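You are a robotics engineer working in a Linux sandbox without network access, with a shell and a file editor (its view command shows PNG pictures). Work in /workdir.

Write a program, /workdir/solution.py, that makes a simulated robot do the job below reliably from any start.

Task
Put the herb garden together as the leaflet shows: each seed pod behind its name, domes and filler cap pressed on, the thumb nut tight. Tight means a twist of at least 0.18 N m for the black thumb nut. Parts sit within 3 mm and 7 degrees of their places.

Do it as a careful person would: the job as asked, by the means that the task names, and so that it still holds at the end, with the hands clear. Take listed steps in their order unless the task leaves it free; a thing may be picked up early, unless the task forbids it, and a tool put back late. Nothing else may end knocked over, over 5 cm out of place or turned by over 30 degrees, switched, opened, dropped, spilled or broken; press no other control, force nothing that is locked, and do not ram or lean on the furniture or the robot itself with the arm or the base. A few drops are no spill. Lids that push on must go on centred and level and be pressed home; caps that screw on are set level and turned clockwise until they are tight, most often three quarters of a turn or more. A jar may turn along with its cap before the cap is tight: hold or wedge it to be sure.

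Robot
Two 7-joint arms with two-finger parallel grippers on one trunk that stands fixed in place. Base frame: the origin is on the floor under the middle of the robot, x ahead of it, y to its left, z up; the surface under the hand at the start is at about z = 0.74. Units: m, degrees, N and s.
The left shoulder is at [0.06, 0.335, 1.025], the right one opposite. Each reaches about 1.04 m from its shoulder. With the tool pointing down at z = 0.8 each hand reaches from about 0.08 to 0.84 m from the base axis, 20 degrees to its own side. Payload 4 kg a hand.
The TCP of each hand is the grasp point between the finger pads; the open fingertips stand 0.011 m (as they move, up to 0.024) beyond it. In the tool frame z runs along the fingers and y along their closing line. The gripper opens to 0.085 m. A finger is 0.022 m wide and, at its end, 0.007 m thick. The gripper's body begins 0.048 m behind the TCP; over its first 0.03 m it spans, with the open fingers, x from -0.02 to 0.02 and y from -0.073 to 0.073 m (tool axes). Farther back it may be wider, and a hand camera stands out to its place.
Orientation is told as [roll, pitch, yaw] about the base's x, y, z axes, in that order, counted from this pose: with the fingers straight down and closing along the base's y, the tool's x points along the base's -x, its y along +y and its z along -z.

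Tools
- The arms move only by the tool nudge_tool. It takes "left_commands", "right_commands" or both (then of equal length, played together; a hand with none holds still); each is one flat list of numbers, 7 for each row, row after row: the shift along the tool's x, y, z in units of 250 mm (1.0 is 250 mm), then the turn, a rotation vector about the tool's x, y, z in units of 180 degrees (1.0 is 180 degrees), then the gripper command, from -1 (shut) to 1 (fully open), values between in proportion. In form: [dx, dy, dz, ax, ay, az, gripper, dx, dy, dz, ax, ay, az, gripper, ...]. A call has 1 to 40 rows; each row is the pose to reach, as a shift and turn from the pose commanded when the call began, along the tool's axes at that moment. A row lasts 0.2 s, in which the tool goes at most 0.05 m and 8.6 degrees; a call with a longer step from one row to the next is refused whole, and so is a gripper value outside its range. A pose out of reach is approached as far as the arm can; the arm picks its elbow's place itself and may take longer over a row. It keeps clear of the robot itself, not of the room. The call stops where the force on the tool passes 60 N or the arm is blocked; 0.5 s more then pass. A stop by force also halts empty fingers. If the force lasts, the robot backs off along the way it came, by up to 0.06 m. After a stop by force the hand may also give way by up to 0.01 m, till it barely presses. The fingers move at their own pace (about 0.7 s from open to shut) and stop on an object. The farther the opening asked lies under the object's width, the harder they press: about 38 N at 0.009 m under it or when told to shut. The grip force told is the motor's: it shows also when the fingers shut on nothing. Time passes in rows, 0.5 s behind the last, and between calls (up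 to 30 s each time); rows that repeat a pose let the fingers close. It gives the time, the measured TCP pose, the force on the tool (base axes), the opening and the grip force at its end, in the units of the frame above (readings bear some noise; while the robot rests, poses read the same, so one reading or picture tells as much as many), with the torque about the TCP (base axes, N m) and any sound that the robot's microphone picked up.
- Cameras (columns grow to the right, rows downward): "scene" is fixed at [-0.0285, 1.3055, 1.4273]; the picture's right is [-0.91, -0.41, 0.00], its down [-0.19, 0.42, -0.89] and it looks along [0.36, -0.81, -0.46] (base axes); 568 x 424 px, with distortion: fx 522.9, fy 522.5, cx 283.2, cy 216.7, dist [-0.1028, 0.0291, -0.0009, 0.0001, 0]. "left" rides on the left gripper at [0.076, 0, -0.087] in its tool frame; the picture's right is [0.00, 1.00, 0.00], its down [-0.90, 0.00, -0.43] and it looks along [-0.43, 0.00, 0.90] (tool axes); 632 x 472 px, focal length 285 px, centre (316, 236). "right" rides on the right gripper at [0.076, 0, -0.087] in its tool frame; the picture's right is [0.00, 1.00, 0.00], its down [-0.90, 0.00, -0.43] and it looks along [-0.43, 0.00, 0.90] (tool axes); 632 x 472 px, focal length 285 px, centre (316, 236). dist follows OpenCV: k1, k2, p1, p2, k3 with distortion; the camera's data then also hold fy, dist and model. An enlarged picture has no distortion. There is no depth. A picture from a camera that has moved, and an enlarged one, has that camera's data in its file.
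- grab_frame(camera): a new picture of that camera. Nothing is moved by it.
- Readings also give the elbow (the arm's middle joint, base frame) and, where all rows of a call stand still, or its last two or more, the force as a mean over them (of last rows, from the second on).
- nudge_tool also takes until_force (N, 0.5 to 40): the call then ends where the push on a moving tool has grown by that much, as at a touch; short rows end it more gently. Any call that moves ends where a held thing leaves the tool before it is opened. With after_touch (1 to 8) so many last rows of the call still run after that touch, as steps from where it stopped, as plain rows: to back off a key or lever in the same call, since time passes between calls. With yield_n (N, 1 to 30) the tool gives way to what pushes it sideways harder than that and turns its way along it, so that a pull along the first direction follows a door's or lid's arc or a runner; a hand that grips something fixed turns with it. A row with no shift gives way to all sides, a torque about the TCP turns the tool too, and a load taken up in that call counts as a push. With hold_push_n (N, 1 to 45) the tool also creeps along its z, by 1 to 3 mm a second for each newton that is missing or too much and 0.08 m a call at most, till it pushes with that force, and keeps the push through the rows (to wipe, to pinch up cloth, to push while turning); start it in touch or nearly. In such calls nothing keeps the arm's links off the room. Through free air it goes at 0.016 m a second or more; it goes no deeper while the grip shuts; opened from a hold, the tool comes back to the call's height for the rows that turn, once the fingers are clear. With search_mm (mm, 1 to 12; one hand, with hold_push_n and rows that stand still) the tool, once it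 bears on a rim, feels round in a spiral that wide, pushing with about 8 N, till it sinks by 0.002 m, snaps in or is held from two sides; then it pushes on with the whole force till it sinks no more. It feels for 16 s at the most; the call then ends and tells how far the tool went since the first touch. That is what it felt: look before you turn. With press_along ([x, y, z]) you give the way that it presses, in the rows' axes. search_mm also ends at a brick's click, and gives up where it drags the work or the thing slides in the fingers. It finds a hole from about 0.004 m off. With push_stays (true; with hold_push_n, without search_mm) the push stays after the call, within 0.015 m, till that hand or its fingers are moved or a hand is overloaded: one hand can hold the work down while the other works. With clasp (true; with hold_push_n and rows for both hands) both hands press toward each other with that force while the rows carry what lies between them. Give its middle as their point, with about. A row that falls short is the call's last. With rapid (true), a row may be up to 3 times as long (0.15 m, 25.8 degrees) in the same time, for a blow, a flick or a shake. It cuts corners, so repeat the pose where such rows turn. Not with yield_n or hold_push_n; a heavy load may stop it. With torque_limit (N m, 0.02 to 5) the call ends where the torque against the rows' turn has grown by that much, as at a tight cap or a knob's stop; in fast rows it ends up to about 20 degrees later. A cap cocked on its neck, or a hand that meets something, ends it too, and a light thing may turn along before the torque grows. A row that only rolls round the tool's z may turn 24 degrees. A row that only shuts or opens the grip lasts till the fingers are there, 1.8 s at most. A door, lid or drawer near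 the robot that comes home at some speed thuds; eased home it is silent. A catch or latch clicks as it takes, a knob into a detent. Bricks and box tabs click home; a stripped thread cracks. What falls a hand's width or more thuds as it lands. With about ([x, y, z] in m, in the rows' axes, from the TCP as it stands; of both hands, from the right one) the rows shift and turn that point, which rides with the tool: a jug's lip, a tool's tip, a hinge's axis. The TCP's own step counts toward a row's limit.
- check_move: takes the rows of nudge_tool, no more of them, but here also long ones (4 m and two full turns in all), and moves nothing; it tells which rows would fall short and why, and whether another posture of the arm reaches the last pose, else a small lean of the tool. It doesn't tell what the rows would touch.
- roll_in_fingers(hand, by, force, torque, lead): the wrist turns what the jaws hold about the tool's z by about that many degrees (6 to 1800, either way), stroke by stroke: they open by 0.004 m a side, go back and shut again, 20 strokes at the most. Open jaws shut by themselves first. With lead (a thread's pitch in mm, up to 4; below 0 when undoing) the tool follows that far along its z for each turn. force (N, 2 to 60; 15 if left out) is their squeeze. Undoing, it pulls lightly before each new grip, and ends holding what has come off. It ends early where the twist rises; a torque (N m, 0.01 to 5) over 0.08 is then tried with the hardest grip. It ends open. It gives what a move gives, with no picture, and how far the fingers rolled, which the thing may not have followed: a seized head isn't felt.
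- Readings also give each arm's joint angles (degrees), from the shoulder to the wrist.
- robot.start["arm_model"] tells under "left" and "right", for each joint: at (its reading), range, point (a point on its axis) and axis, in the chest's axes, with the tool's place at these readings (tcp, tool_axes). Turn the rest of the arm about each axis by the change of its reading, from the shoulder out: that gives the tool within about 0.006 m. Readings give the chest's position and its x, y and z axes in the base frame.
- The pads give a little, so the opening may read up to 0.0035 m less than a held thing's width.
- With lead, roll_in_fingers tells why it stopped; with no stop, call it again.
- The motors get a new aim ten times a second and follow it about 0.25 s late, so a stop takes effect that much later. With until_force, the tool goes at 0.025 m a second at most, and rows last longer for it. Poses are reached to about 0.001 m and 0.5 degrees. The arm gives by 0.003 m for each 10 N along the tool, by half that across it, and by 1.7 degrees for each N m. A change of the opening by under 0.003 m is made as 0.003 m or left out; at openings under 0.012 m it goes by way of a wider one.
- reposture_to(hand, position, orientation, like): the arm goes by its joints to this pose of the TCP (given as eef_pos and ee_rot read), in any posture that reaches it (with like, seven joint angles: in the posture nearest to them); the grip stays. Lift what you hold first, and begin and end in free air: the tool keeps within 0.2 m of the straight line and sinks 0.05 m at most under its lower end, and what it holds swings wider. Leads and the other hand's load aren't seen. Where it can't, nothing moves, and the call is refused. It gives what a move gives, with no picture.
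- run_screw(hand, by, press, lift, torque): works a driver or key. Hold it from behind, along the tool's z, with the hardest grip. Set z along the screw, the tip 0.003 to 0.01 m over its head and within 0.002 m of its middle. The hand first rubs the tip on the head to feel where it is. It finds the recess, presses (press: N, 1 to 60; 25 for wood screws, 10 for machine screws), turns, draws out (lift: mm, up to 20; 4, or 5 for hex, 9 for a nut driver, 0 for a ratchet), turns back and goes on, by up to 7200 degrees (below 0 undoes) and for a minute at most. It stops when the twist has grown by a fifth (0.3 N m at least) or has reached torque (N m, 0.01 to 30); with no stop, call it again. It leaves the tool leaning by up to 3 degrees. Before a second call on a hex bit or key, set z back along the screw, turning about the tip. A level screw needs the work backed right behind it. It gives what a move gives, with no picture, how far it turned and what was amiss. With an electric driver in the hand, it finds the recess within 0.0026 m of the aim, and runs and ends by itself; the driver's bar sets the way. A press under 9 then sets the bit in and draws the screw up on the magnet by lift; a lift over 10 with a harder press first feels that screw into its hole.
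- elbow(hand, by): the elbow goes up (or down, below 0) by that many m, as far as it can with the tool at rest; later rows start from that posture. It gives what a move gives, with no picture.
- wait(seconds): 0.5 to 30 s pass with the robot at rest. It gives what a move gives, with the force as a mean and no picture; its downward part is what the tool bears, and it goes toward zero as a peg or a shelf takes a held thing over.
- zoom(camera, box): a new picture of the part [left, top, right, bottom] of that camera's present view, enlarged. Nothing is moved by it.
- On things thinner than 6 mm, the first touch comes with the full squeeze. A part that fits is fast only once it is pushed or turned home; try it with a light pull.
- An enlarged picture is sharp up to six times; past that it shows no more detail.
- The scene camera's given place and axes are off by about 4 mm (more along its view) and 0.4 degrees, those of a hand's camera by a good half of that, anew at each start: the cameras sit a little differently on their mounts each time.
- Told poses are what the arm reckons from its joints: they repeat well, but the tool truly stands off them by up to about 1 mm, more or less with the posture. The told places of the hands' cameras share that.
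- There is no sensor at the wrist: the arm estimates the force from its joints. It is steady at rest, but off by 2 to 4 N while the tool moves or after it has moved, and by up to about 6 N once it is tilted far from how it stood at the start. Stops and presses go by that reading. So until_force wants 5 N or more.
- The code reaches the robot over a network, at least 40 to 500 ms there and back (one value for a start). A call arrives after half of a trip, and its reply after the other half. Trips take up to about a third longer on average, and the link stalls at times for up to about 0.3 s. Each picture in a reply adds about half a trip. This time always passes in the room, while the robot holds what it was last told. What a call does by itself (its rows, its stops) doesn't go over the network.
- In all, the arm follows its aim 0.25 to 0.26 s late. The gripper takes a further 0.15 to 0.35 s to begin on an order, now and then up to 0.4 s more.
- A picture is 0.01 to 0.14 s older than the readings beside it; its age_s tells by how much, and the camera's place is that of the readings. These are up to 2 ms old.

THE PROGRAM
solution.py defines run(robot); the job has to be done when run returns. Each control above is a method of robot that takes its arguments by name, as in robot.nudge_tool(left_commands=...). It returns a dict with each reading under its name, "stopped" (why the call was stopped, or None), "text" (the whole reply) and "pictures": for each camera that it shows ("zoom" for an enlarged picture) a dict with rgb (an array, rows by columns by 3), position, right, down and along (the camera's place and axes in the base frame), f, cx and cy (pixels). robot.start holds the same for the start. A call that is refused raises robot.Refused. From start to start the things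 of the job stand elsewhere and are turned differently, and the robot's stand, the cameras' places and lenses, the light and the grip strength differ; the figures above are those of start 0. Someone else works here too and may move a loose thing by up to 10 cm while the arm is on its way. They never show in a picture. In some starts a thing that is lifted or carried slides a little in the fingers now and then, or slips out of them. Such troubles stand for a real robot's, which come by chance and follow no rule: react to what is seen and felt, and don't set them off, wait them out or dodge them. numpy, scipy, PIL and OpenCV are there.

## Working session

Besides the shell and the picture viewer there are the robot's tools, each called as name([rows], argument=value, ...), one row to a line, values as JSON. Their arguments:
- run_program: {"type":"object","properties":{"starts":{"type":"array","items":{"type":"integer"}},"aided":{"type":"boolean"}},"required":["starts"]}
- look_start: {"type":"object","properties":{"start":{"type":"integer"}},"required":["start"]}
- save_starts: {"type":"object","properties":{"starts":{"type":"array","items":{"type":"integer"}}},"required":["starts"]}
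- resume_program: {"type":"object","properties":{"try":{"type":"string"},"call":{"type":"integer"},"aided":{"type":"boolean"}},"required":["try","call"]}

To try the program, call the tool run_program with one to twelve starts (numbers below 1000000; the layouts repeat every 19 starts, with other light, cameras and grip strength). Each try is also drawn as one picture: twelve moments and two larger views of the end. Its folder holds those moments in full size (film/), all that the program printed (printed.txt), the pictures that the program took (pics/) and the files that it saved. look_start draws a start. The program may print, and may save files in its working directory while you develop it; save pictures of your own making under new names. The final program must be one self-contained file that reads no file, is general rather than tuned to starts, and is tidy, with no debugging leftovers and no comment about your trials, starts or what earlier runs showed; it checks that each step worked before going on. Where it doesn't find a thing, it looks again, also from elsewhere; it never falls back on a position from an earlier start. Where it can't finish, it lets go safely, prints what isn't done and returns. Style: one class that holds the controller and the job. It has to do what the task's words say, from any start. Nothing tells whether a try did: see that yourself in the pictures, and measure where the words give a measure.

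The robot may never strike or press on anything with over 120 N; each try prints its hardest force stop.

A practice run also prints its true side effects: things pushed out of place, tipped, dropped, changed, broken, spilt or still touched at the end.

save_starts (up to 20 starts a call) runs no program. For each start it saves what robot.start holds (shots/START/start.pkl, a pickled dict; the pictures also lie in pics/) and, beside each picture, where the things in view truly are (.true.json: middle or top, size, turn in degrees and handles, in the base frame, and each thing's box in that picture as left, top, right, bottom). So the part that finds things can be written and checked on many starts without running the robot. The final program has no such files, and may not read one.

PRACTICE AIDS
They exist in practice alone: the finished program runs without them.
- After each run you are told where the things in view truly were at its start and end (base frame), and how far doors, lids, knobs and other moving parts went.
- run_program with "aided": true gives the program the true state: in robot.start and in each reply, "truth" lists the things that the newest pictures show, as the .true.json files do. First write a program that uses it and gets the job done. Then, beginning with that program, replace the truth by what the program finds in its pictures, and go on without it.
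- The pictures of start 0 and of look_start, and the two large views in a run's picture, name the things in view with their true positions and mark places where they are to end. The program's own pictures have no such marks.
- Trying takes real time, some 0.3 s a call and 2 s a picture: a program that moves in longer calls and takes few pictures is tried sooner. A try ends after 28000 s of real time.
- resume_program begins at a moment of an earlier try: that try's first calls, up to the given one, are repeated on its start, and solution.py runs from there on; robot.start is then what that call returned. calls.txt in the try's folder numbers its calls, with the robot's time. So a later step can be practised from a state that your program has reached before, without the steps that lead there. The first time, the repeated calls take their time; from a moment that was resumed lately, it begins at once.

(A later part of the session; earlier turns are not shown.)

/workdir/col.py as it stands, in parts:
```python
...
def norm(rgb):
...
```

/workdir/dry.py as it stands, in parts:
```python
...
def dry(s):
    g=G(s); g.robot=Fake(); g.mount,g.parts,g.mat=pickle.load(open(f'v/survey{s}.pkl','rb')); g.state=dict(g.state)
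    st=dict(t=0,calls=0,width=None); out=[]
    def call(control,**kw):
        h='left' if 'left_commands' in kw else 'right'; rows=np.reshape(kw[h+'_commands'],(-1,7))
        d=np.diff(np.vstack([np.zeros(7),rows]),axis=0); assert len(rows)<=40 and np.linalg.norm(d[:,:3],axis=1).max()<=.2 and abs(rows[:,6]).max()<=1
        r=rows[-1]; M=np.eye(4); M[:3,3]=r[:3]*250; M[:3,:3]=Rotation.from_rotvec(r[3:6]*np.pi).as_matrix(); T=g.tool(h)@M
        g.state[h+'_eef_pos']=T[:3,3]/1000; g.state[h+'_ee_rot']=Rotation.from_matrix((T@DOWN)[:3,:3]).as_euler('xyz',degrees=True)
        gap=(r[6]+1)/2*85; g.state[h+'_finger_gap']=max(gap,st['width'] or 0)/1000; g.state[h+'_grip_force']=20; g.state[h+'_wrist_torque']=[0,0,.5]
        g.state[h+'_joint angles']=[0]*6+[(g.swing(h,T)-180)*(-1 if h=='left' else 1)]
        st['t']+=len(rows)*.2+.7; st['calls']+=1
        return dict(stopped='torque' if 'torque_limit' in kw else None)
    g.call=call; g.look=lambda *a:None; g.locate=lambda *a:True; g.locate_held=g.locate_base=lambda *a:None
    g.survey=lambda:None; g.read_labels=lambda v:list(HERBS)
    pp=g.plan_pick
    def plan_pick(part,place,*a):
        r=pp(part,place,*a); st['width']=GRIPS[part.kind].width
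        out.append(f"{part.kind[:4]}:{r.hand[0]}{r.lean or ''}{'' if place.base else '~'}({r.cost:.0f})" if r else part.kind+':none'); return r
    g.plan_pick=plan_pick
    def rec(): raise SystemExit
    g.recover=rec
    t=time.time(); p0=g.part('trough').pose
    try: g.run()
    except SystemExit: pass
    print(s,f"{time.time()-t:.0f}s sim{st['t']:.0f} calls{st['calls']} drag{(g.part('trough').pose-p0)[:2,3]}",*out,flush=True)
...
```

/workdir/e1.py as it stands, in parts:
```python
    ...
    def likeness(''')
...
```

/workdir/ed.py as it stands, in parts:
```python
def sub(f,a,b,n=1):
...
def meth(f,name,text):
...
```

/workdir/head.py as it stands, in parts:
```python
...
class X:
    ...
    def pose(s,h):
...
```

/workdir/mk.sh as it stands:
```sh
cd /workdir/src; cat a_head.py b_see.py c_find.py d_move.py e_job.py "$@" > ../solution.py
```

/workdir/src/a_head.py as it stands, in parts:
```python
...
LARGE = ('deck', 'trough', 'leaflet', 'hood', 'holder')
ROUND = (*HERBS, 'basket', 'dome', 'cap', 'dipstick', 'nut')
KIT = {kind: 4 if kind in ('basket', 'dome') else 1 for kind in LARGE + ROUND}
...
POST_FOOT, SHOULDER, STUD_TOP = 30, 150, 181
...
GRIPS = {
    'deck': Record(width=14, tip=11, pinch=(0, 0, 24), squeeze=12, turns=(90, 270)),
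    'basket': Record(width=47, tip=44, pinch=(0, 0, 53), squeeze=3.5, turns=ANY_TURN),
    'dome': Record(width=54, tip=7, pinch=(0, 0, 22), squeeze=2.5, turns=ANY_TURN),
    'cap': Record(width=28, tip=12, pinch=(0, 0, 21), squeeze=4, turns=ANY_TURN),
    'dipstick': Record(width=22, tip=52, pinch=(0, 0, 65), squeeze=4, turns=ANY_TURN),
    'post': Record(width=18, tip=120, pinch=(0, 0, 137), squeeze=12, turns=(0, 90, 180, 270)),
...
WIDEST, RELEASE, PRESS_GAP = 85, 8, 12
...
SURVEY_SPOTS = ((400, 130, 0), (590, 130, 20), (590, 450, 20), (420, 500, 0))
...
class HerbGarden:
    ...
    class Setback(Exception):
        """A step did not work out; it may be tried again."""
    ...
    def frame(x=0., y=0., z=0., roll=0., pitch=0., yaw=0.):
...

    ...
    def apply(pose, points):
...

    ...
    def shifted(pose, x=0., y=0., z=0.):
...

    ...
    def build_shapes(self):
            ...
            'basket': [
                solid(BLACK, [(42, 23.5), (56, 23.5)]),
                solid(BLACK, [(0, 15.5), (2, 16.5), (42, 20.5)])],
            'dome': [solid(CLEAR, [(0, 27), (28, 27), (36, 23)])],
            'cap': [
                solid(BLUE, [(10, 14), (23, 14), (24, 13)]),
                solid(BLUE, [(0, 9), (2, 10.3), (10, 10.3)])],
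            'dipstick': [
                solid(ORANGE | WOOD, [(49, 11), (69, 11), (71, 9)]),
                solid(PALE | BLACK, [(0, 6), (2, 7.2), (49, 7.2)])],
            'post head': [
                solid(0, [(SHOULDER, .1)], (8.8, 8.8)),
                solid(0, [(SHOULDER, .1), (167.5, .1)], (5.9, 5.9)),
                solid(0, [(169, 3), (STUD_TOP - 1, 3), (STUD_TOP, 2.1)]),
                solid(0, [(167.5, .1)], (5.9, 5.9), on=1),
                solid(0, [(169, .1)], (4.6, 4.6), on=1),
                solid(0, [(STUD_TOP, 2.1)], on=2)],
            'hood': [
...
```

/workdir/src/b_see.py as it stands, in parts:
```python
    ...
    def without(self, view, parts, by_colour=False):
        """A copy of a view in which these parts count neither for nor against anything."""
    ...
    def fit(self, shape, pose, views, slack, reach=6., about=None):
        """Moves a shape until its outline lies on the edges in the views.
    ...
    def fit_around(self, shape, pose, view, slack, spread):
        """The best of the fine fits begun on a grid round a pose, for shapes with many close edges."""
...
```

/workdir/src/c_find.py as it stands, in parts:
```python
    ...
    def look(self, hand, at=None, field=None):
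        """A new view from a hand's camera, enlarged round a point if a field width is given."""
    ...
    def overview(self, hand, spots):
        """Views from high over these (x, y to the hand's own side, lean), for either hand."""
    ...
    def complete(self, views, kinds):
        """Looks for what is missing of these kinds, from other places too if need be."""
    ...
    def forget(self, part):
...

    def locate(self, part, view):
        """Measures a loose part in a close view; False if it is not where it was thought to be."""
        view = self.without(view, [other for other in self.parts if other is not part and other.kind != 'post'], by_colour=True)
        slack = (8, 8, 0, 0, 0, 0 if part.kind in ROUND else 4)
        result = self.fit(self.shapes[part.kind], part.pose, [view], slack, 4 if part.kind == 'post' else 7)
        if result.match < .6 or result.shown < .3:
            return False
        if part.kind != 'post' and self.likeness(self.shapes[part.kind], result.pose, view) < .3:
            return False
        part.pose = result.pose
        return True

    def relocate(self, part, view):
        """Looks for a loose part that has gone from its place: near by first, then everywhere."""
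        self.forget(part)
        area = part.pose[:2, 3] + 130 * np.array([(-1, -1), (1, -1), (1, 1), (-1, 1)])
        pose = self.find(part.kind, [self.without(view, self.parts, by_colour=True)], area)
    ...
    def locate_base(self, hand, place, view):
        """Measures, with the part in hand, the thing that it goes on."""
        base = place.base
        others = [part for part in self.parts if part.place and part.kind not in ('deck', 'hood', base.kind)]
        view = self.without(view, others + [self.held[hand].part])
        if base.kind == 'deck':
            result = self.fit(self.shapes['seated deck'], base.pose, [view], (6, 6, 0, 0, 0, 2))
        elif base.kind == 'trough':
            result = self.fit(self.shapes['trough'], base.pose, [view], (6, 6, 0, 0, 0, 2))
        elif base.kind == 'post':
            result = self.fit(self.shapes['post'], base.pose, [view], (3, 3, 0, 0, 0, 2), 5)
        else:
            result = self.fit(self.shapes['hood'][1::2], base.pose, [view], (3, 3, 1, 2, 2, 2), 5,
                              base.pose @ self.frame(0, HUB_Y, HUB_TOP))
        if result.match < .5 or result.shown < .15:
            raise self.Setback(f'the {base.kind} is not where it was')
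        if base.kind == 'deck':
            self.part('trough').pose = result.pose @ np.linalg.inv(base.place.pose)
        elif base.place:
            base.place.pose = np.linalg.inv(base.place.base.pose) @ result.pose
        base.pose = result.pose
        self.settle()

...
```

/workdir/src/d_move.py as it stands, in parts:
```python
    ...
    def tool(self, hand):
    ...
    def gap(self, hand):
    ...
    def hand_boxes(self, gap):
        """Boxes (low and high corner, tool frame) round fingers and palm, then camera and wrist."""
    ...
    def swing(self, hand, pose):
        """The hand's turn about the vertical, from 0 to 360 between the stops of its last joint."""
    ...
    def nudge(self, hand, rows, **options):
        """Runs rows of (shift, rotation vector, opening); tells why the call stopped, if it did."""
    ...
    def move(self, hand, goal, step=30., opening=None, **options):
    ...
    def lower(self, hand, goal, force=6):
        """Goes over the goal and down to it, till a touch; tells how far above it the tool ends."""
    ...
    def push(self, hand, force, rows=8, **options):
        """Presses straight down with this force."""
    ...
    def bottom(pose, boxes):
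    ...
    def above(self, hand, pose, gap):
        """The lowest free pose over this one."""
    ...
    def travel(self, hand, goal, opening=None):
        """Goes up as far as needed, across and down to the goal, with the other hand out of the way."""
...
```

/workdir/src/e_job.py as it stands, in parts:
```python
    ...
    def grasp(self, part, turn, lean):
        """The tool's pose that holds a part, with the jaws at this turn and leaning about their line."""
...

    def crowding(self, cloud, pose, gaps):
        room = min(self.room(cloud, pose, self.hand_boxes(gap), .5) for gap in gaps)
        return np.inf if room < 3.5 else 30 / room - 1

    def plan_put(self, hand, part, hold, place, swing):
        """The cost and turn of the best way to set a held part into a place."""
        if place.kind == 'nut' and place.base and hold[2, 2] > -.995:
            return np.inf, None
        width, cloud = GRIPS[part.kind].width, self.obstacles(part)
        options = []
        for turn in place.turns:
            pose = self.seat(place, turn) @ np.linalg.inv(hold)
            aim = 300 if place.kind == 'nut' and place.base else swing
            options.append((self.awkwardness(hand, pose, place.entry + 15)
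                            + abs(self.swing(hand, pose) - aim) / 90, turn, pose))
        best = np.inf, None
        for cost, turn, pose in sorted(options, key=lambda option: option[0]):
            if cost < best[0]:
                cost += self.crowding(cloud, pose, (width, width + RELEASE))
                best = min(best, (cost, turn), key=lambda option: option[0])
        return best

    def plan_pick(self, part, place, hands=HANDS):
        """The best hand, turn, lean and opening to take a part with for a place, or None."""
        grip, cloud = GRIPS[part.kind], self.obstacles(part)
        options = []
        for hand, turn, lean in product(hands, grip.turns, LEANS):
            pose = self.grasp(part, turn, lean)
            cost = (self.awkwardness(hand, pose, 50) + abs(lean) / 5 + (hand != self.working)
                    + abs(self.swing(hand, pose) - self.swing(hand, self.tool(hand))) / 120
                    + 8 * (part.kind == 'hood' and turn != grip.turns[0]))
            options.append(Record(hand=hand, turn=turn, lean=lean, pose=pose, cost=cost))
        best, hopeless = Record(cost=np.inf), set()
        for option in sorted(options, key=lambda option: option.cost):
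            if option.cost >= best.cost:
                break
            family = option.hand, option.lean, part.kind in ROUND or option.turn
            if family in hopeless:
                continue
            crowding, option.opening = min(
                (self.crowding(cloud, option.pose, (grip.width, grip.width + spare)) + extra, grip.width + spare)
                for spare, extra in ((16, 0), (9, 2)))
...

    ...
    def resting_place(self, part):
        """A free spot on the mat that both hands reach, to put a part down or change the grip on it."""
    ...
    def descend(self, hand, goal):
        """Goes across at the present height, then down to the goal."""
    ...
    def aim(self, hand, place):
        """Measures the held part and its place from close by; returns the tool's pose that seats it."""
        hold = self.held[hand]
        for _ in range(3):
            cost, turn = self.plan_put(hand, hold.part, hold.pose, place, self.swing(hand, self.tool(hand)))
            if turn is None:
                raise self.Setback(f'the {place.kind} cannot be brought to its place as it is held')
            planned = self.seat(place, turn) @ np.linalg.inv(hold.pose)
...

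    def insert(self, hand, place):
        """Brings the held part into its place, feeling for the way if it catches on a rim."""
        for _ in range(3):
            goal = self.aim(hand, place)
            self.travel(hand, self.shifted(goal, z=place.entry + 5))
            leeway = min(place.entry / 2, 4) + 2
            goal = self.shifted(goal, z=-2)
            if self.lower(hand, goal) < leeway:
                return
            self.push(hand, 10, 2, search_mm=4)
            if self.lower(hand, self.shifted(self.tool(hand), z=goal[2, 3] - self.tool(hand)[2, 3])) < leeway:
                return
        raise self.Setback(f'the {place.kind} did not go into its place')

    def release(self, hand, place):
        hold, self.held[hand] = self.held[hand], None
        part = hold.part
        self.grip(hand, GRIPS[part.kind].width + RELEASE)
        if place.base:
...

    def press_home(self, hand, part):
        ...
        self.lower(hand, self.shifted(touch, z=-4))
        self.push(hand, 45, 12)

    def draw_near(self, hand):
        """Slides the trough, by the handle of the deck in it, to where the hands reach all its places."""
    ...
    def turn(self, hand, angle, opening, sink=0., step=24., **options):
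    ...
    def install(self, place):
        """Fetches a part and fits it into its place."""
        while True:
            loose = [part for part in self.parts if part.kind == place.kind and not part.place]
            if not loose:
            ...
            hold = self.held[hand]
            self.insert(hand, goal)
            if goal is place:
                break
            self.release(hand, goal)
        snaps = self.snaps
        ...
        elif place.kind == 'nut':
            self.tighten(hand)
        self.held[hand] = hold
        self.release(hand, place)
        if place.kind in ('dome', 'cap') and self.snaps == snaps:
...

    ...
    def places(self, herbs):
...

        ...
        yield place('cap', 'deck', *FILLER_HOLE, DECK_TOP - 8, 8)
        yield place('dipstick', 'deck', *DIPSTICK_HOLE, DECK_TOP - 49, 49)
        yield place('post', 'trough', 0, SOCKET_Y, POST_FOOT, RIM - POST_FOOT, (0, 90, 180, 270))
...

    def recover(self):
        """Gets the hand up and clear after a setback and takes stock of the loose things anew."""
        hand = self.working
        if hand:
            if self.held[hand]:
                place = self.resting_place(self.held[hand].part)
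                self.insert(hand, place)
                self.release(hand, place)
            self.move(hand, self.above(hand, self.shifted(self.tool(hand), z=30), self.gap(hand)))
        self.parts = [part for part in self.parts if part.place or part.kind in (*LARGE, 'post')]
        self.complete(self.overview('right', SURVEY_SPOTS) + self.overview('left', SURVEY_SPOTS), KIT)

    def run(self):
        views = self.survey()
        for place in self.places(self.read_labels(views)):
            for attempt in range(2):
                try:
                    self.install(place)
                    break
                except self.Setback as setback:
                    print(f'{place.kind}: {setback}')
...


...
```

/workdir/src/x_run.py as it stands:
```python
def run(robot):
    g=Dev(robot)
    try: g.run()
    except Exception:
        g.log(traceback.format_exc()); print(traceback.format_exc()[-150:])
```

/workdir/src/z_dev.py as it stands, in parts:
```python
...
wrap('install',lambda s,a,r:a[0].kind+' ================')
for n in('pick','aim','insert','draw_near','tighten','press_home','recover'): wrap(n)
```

View /workdir/v/m1.png

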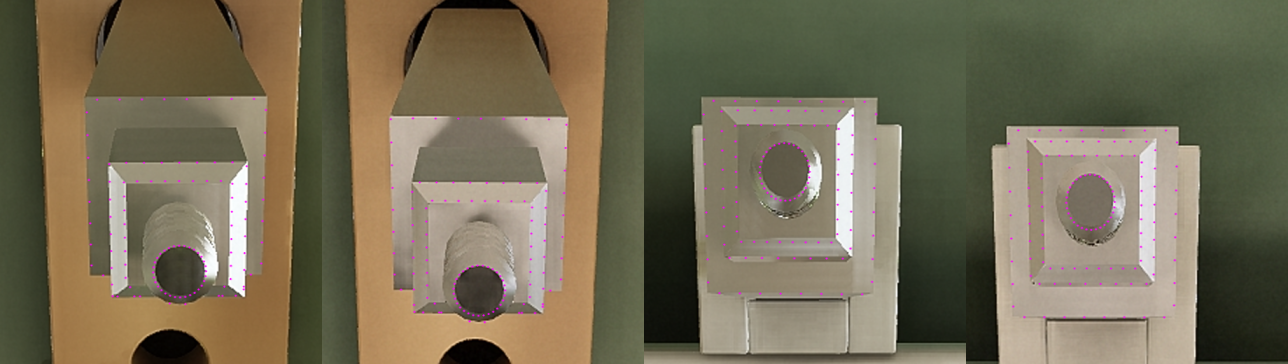

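```bash
cd /workdir && cat > e2.py <<'E'
from ed import *
meth('c','locate','''
    def locate(self, part, view):
        """Measures a loose part in a close view; False if it is not where it was thought to be."""
        shape = self.shapes[part.kind]
        if part.kind == 'post':
            result = self.fit_around(self.shapes['post head'], part.pose, view, (2, 2, 0, 0, 0, 1.5), 4)
            found = result.match > .75
        else:
            others = [other for other in self.parts if other is not part and other.kind != 'post']
            view = self.without(view, others, by_colour=True)
            result = self.fit(shape, part.pose, [view], (8, 8, 0, 0, 0, 0 if part.kind in ROUND else 4), 7)
            found = result.match > .6 and result.shown > .2 and self.likeness(shape, result.pose, view) > .3
        if found:
            part.pose = result.pose
        return found
''')
sub('c',"""result = self.fit(self.shapes['post'], base.pose, [view], (3, 3, 0, 0, 0, 2), 5)""","""result = self.fit_around(self.shapes['post head'], base.pose, view, (2, 2, 0, 0, 0, 1.5), 4)""")
sub('e',"""    def crowding(self, cloud, pose, gaps):
        room = min(self.room(cloud, pose, self.hand_boxes(gap), .5) for gap in gaps)
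        return np.inf if room < 3.5 else 30 / room - 1""","""    def crowding(self, cloud, pose, gaps, least=3.5):
        room = min(self.room(cloud, pose, self.hand_boxes(gap), .5) for gap in gaps)
        return np.inf if room < least else 30 / room - 1""")
sub('e',"(width, width + RELEASE))","(width, width + RELEASE), 1 if self.held[hand] else 3.5)")
meth('e','pick','''
    def approach(self, part, place):
        """Brings a hand's open fingers just over a part; returns the plan for it, or None if it has moved."""
        plan = self.plan_pick(part, place) or self.plan_pick(part, self.resting_place(part))
        if plan is None:
            raise self.Setback(f'no hand can get at the {part.kind}')
        hand = plan.hand
        lookout = self.shifted(plan.pose, z=45) @ self.frame(-50 * (part.kind == 'post'))
        self.travel(hand, self.above(hand, lookout, plan.opening), plan.opening)
        for allowed in (6, 3):
            before = part.pose
            view = self.look(hand, *((self.apply(before, (0, 0, SHOULDER)), 70) if part.kind == 'post' else ()))
            if not self.locate(part, view):
                self.relocate(part, view)
                return None
            if np.linalg.norm(part.pose[:3, 3] - before[:3, 3]) > allowed:
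                return None
            if allowed == 6:
                plan.pose = self.grasp(part, plan.turn, plan.lean)
                top = max(self.apply(part.pose, body.corners)[:, 2].max() for body in self.shapes[part.kind])
                low = self.bottom(plan.pose, self.hand_boxes(plan.opening))
                self.descend(hand, self.shifted(plan.pose, z=top + 8 - low))
        return plan

    def pick(self, part, place):
        """Takes a part for a place. Returns the hand and the place it can bring the part to."""
        plan = next(filter(None, (self.approach(part, place) for _ in range(5))), None)
        if plan is None:
            raise self.Setback(f'the {part.kind} could not be measured')
        hand, grip = plan.hand, GRIPS[part.kind]
        if self.lower(hand, plan.pose) > 2.5 and self.lower(hand, plan.pose) > 2.5:
            raise self.Setback(f'the fingers met something on their way round the {part.kind}')
        self.grip(hand, grip.width - grip.squeeze)
        if not -4 < self.gap(hand) - grip.width < 2.5 or self.state[hand + '_grip_force'] < 5:
            self.grip(hand, plan.opening)
            raise self.Setback(f'the fingers did not get hold of the {part.kind}')
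        hold = np.linalg.inv(self.tool(hand)) @ part.pose
        hold[1, 3] -= self.apply(hold, grip.pinch)[1]
        self.held[hand] = Record(part=part, pose=hold, gap=self.gap(hand))
        return hand, plan.place
''')
sub('e',"Record(hand=hand, turn=turn, lean=lean, pose=pose, cost=cost)","Record(hand=hand, turn=turn, lean=lean, pose=pose, cost=cost, place=place)")
meth('e','insert','''
    def insert(self, hand, place):
        """Brings the held part into its place, feeling for the way if it catches on a rim."""
        for _ in range(3):
            goal = self.aim(hand, place)
            self.travel(hand, self.shifted(goal, z=place.entry + 16))
            self.move(hand, self.shifted(goal, z=place.entry + 7))
            leeway = min(place.entry / 2, 4) + 2
            goal = self.shifted(goal, z=-2)
            if self.lower(hand, goal) < leeway:
                return
            self.push(hand, 10, 2, search_mm=4)
            if self.lower(hand, self.shifted(self.tool(hand), z=goal[2, 3] - self.tool(hand)[2, 3])) < leeway:
                return
        raise self.Setback(f'the {place.kind} did not go into its place')
''')
sub('e',"""        self.push(hand, 45, 12)
""","""        self.push(hand, 45, 12)
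        self.nudge(hand, [((0, 0, -20), (0, 0, 0), PRESS_GAP)])
""")
meth('e','tighten','''
    def is_tight(self, hand):
        """Twists the nut on with the hardest grip, a little at a time, and feels whether it resists."""
        hard = GRIPS['nut'].width - 12
        self.grip(hand, hard)
        twists = []
        while len(twists) < 2 or twists[-1] > .25 and len(twists) < 6:
            self.turn(hand, 5, hard, step=2.5)
            twists.append(self.state[hand + '_wrist_torque'][2])
            if sum(twist > TIGHT for twist in twists) == 2:
                return True
        return False

    def tighten(self, hand, nut):
        """Runs the nut down the stud with a grip so light that it slips when the nut seats."""
        width = GRIPS['nut'].width
        light, wide = width - 4, width + 12
        self.turn(hand, self.swing(hand, self.tool(hand)) - 45, light, step=20, hold_push_n=5)
        self.held[hand] = None
        for stroke in range(14):
            self.grip(hand, wide)
            self.turn(hand, self.swing(hand, self.tool(hand)) - 330, wide)
            self.grip(hand, light)
            if abs(self.gap(hand) - width) > 2:
                self.forget(nut)
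                raise self.Setback('the nut came off the stud')
            self.turn(hand, 270, light, .75)
            if stroke > 4 and self.is_tight(hand):
                return
        raise self.Setback('the nut did not get tight')
''')
sub('a',"LEANS = ","TIGHT = .33\nLEANS = ")
sub('e',"""            self.tighten(hand)
        self.held[hand] = hold
        self.release(hand, place)""","""            self.tighten(hand, part)
        self.release(hand, place, part)""")
sub('e',"""            hold = self.held[hand]
            self.insert(hand, goal)
            if goal is place:
                break
            self.release(hand, goal)""","""            self.insert(hand, goal)
            if goal is place:
                break
            self.release(hand, goal, part)""")
sub('e',"""    def release(self, hand, place):
        hold, self.held[hand] = self.held[hand], None
        part = hold.part
""","""    def release(self, hand, place, part):
        hold, self.held[hand] = self.held[hand], None
""")
sub('e',"DECK_TOP - 49, 49)","DECK_TOP - 50.5, 50)")
meth('e','recover','''
    def recover(self):
        """Gets the hand up and clear after a setback and takes stock of the loose things anew."""
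        hand = self.working
        if hand:
            if self.held[hand]:
                part = self.held[hand].part
                place = self.resting_place(part)
                self.insert(hand, place)
                self.release(hand, place, part)
            self.grip(hand, min(self.gap(hand) + RELEASE, WIDEST))
            self.move(hand, self.above(hand, self.shifted(self.tool(hand), z=30), self.gap(hand)))
        self.parts = [part for part in self.parts if part.place or part.kind in (*LARGE, 'post')]
        self.complete(self.overview('right', SURVEY_SPOTS) + self.overview('left', SURVEY_SPOTS), KIT)
''')
sub('e',"""                try:
                    self.install(place)
                    break""","""                try:
                    if not any(part.place is place for part in self.seated):
                        self.install(place)
                    break""")
sub('z',"for n in('pick',","for n in('is_tight','pick',")
E
python e2.py; sed -n '/def run/,$p' src/e_job.py | head -20; sed -i 's/g.locate_held=g.locate_base/g.complete=g.locate_held=g.locate_base/; s/return dict(stopped=.*/return dict(stopped=None)/' dry.py; (python dry.py 0 & python dry.py 13; wait)
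```

```text
    def run(self):
        views = self.survey()
        for place in self.places(self.read_labels(views)):
            for attempt in range(2):
                try:
                    if not any(part.place is place for part in self.seated):
                        self.install(place)
                    break
                except self.Setback as setback:
                    print(f'{place.kind}: {setback}')
                    self.recover()
        if self.working:
            self.park(self.working)


def run(robot):
    HerbGarden(robot).run()
Still running in the background as job /tmp/bash_jobs.1000/4165fbd247af (pid 3732).
```

```bash
cd /workdir && cat /tmp/bash_jobs.1000/4165fbd247af/stdout | tail -5; cat /tmp/bash_jobs.1000/4165fbd247af/stderr | tail; ps aux | grep dry.py | head -3; kill -INT -- -$(cat /tmp/bash_jobs.1000/4165fbd247af/pid); sleep 1;  kill -- -$(cat /tmp/bash_jobs.1000/4165fbd247af/pid); tail -20 /tmp/bash_jobs.1000/4165fbd247af/stderr
```

```text
            self.park(self.working)


def run(robot):
    HerbGarden(robot).run()
agent     3768  0.0  0.0   4320  2636 ?        S    09:52   0:00 grep dry.py
    for s in sys.argv[1:]: dry(int(s))
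                           ~~~^^^^^^^^
  File "/workdir/dry.py", line 27, in dry
    try: g.run()
         ~~~~~^^
  File "<string>", line 1160, in run
  File "<string>", line 1090, in install
  File "<string>", line 938, in pick
  File "<string>", line 938, in <genexpr>
  File "<string>", line 915, in approach
  File "/workdir/dry.py", line 21, in plan_pick
    r=pp(part,place,*a); st['width']=GRIPS[part.kind].width
  File "<string>", line 883, in plan_pick
  File "<string>", line 857, in plan_put
  File "<string>", line 840, in crowding
  File "<string>", line 840, in <genexpr>
  File "<string>", line 768, in room
    return umr_sum(a, axis, dtype, out, keepdims, initial, where)
KeyboardInterrupt
```

```bash
cd /workdir && cat > e3.py <<'E'
from ed import *
sub('a',"[(49, 11), (69, 11), (71, 9)]","[(50.5, 11), (69, 11), (71, 9)]")
sub('a',"(2, 7.2), (49, 7.2)]","(2, 7.2), (50.5, 7.2)]")
sub('a',"Record(width=22, tip=52, pinch=(0, 0, 65)","Record(width=22, tip=53.5, pinch=(0, 0, 66)")
sub('e',"""        while True:
            loose""","""        for _ in range(3):
            loose""")
sub('e',"""            self.release(hand, goal, part)
        snaps""","""            self.release(hand, goal, part)
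        else:
            raise self.Setback(f'no hand can bring the {place.kind} to its place')
        snaps""")
E
python e3.py; (timeout 400 python dry.py 0 & timeout 400 python dry.py 13; wait)
```

```text
13 69s sim480 calls254 drag[-60.  30.] deck:l(3) bask:r(2) bask:r(1) bask:r8(2) bask:r25(6) basi:r(1) chiv:r(1) dill:r(0) thym:r(0) dome:r(8) dome:r(7) dome:r(7) dome:r(7) cap:l-8(12) dipstick:none dips:r16~(6) dips:l-8(7) post:l(1) hood:l(3) nut:l(3)
0 79s sim458 calls247 drag[-20. -20.] deck:r(2) bask:l(1) bask:r(1) bask:r(0) bask:r(0) basi:r(1) chiv:l(1) dill:r(1) thym:r(1) dome:r(10) dome:r(8) dome:r(7) dome:r(7) cap:l-8(10) dips:l-8(6) post:l(0) hood:l(0) nut:r(6)
```

```bash
cd /workdir && sh mk.sh z_dev.py x_run.py && python -c "import ast;ast.parse(open('solution.py').read())"
```

```text
(no output)
```

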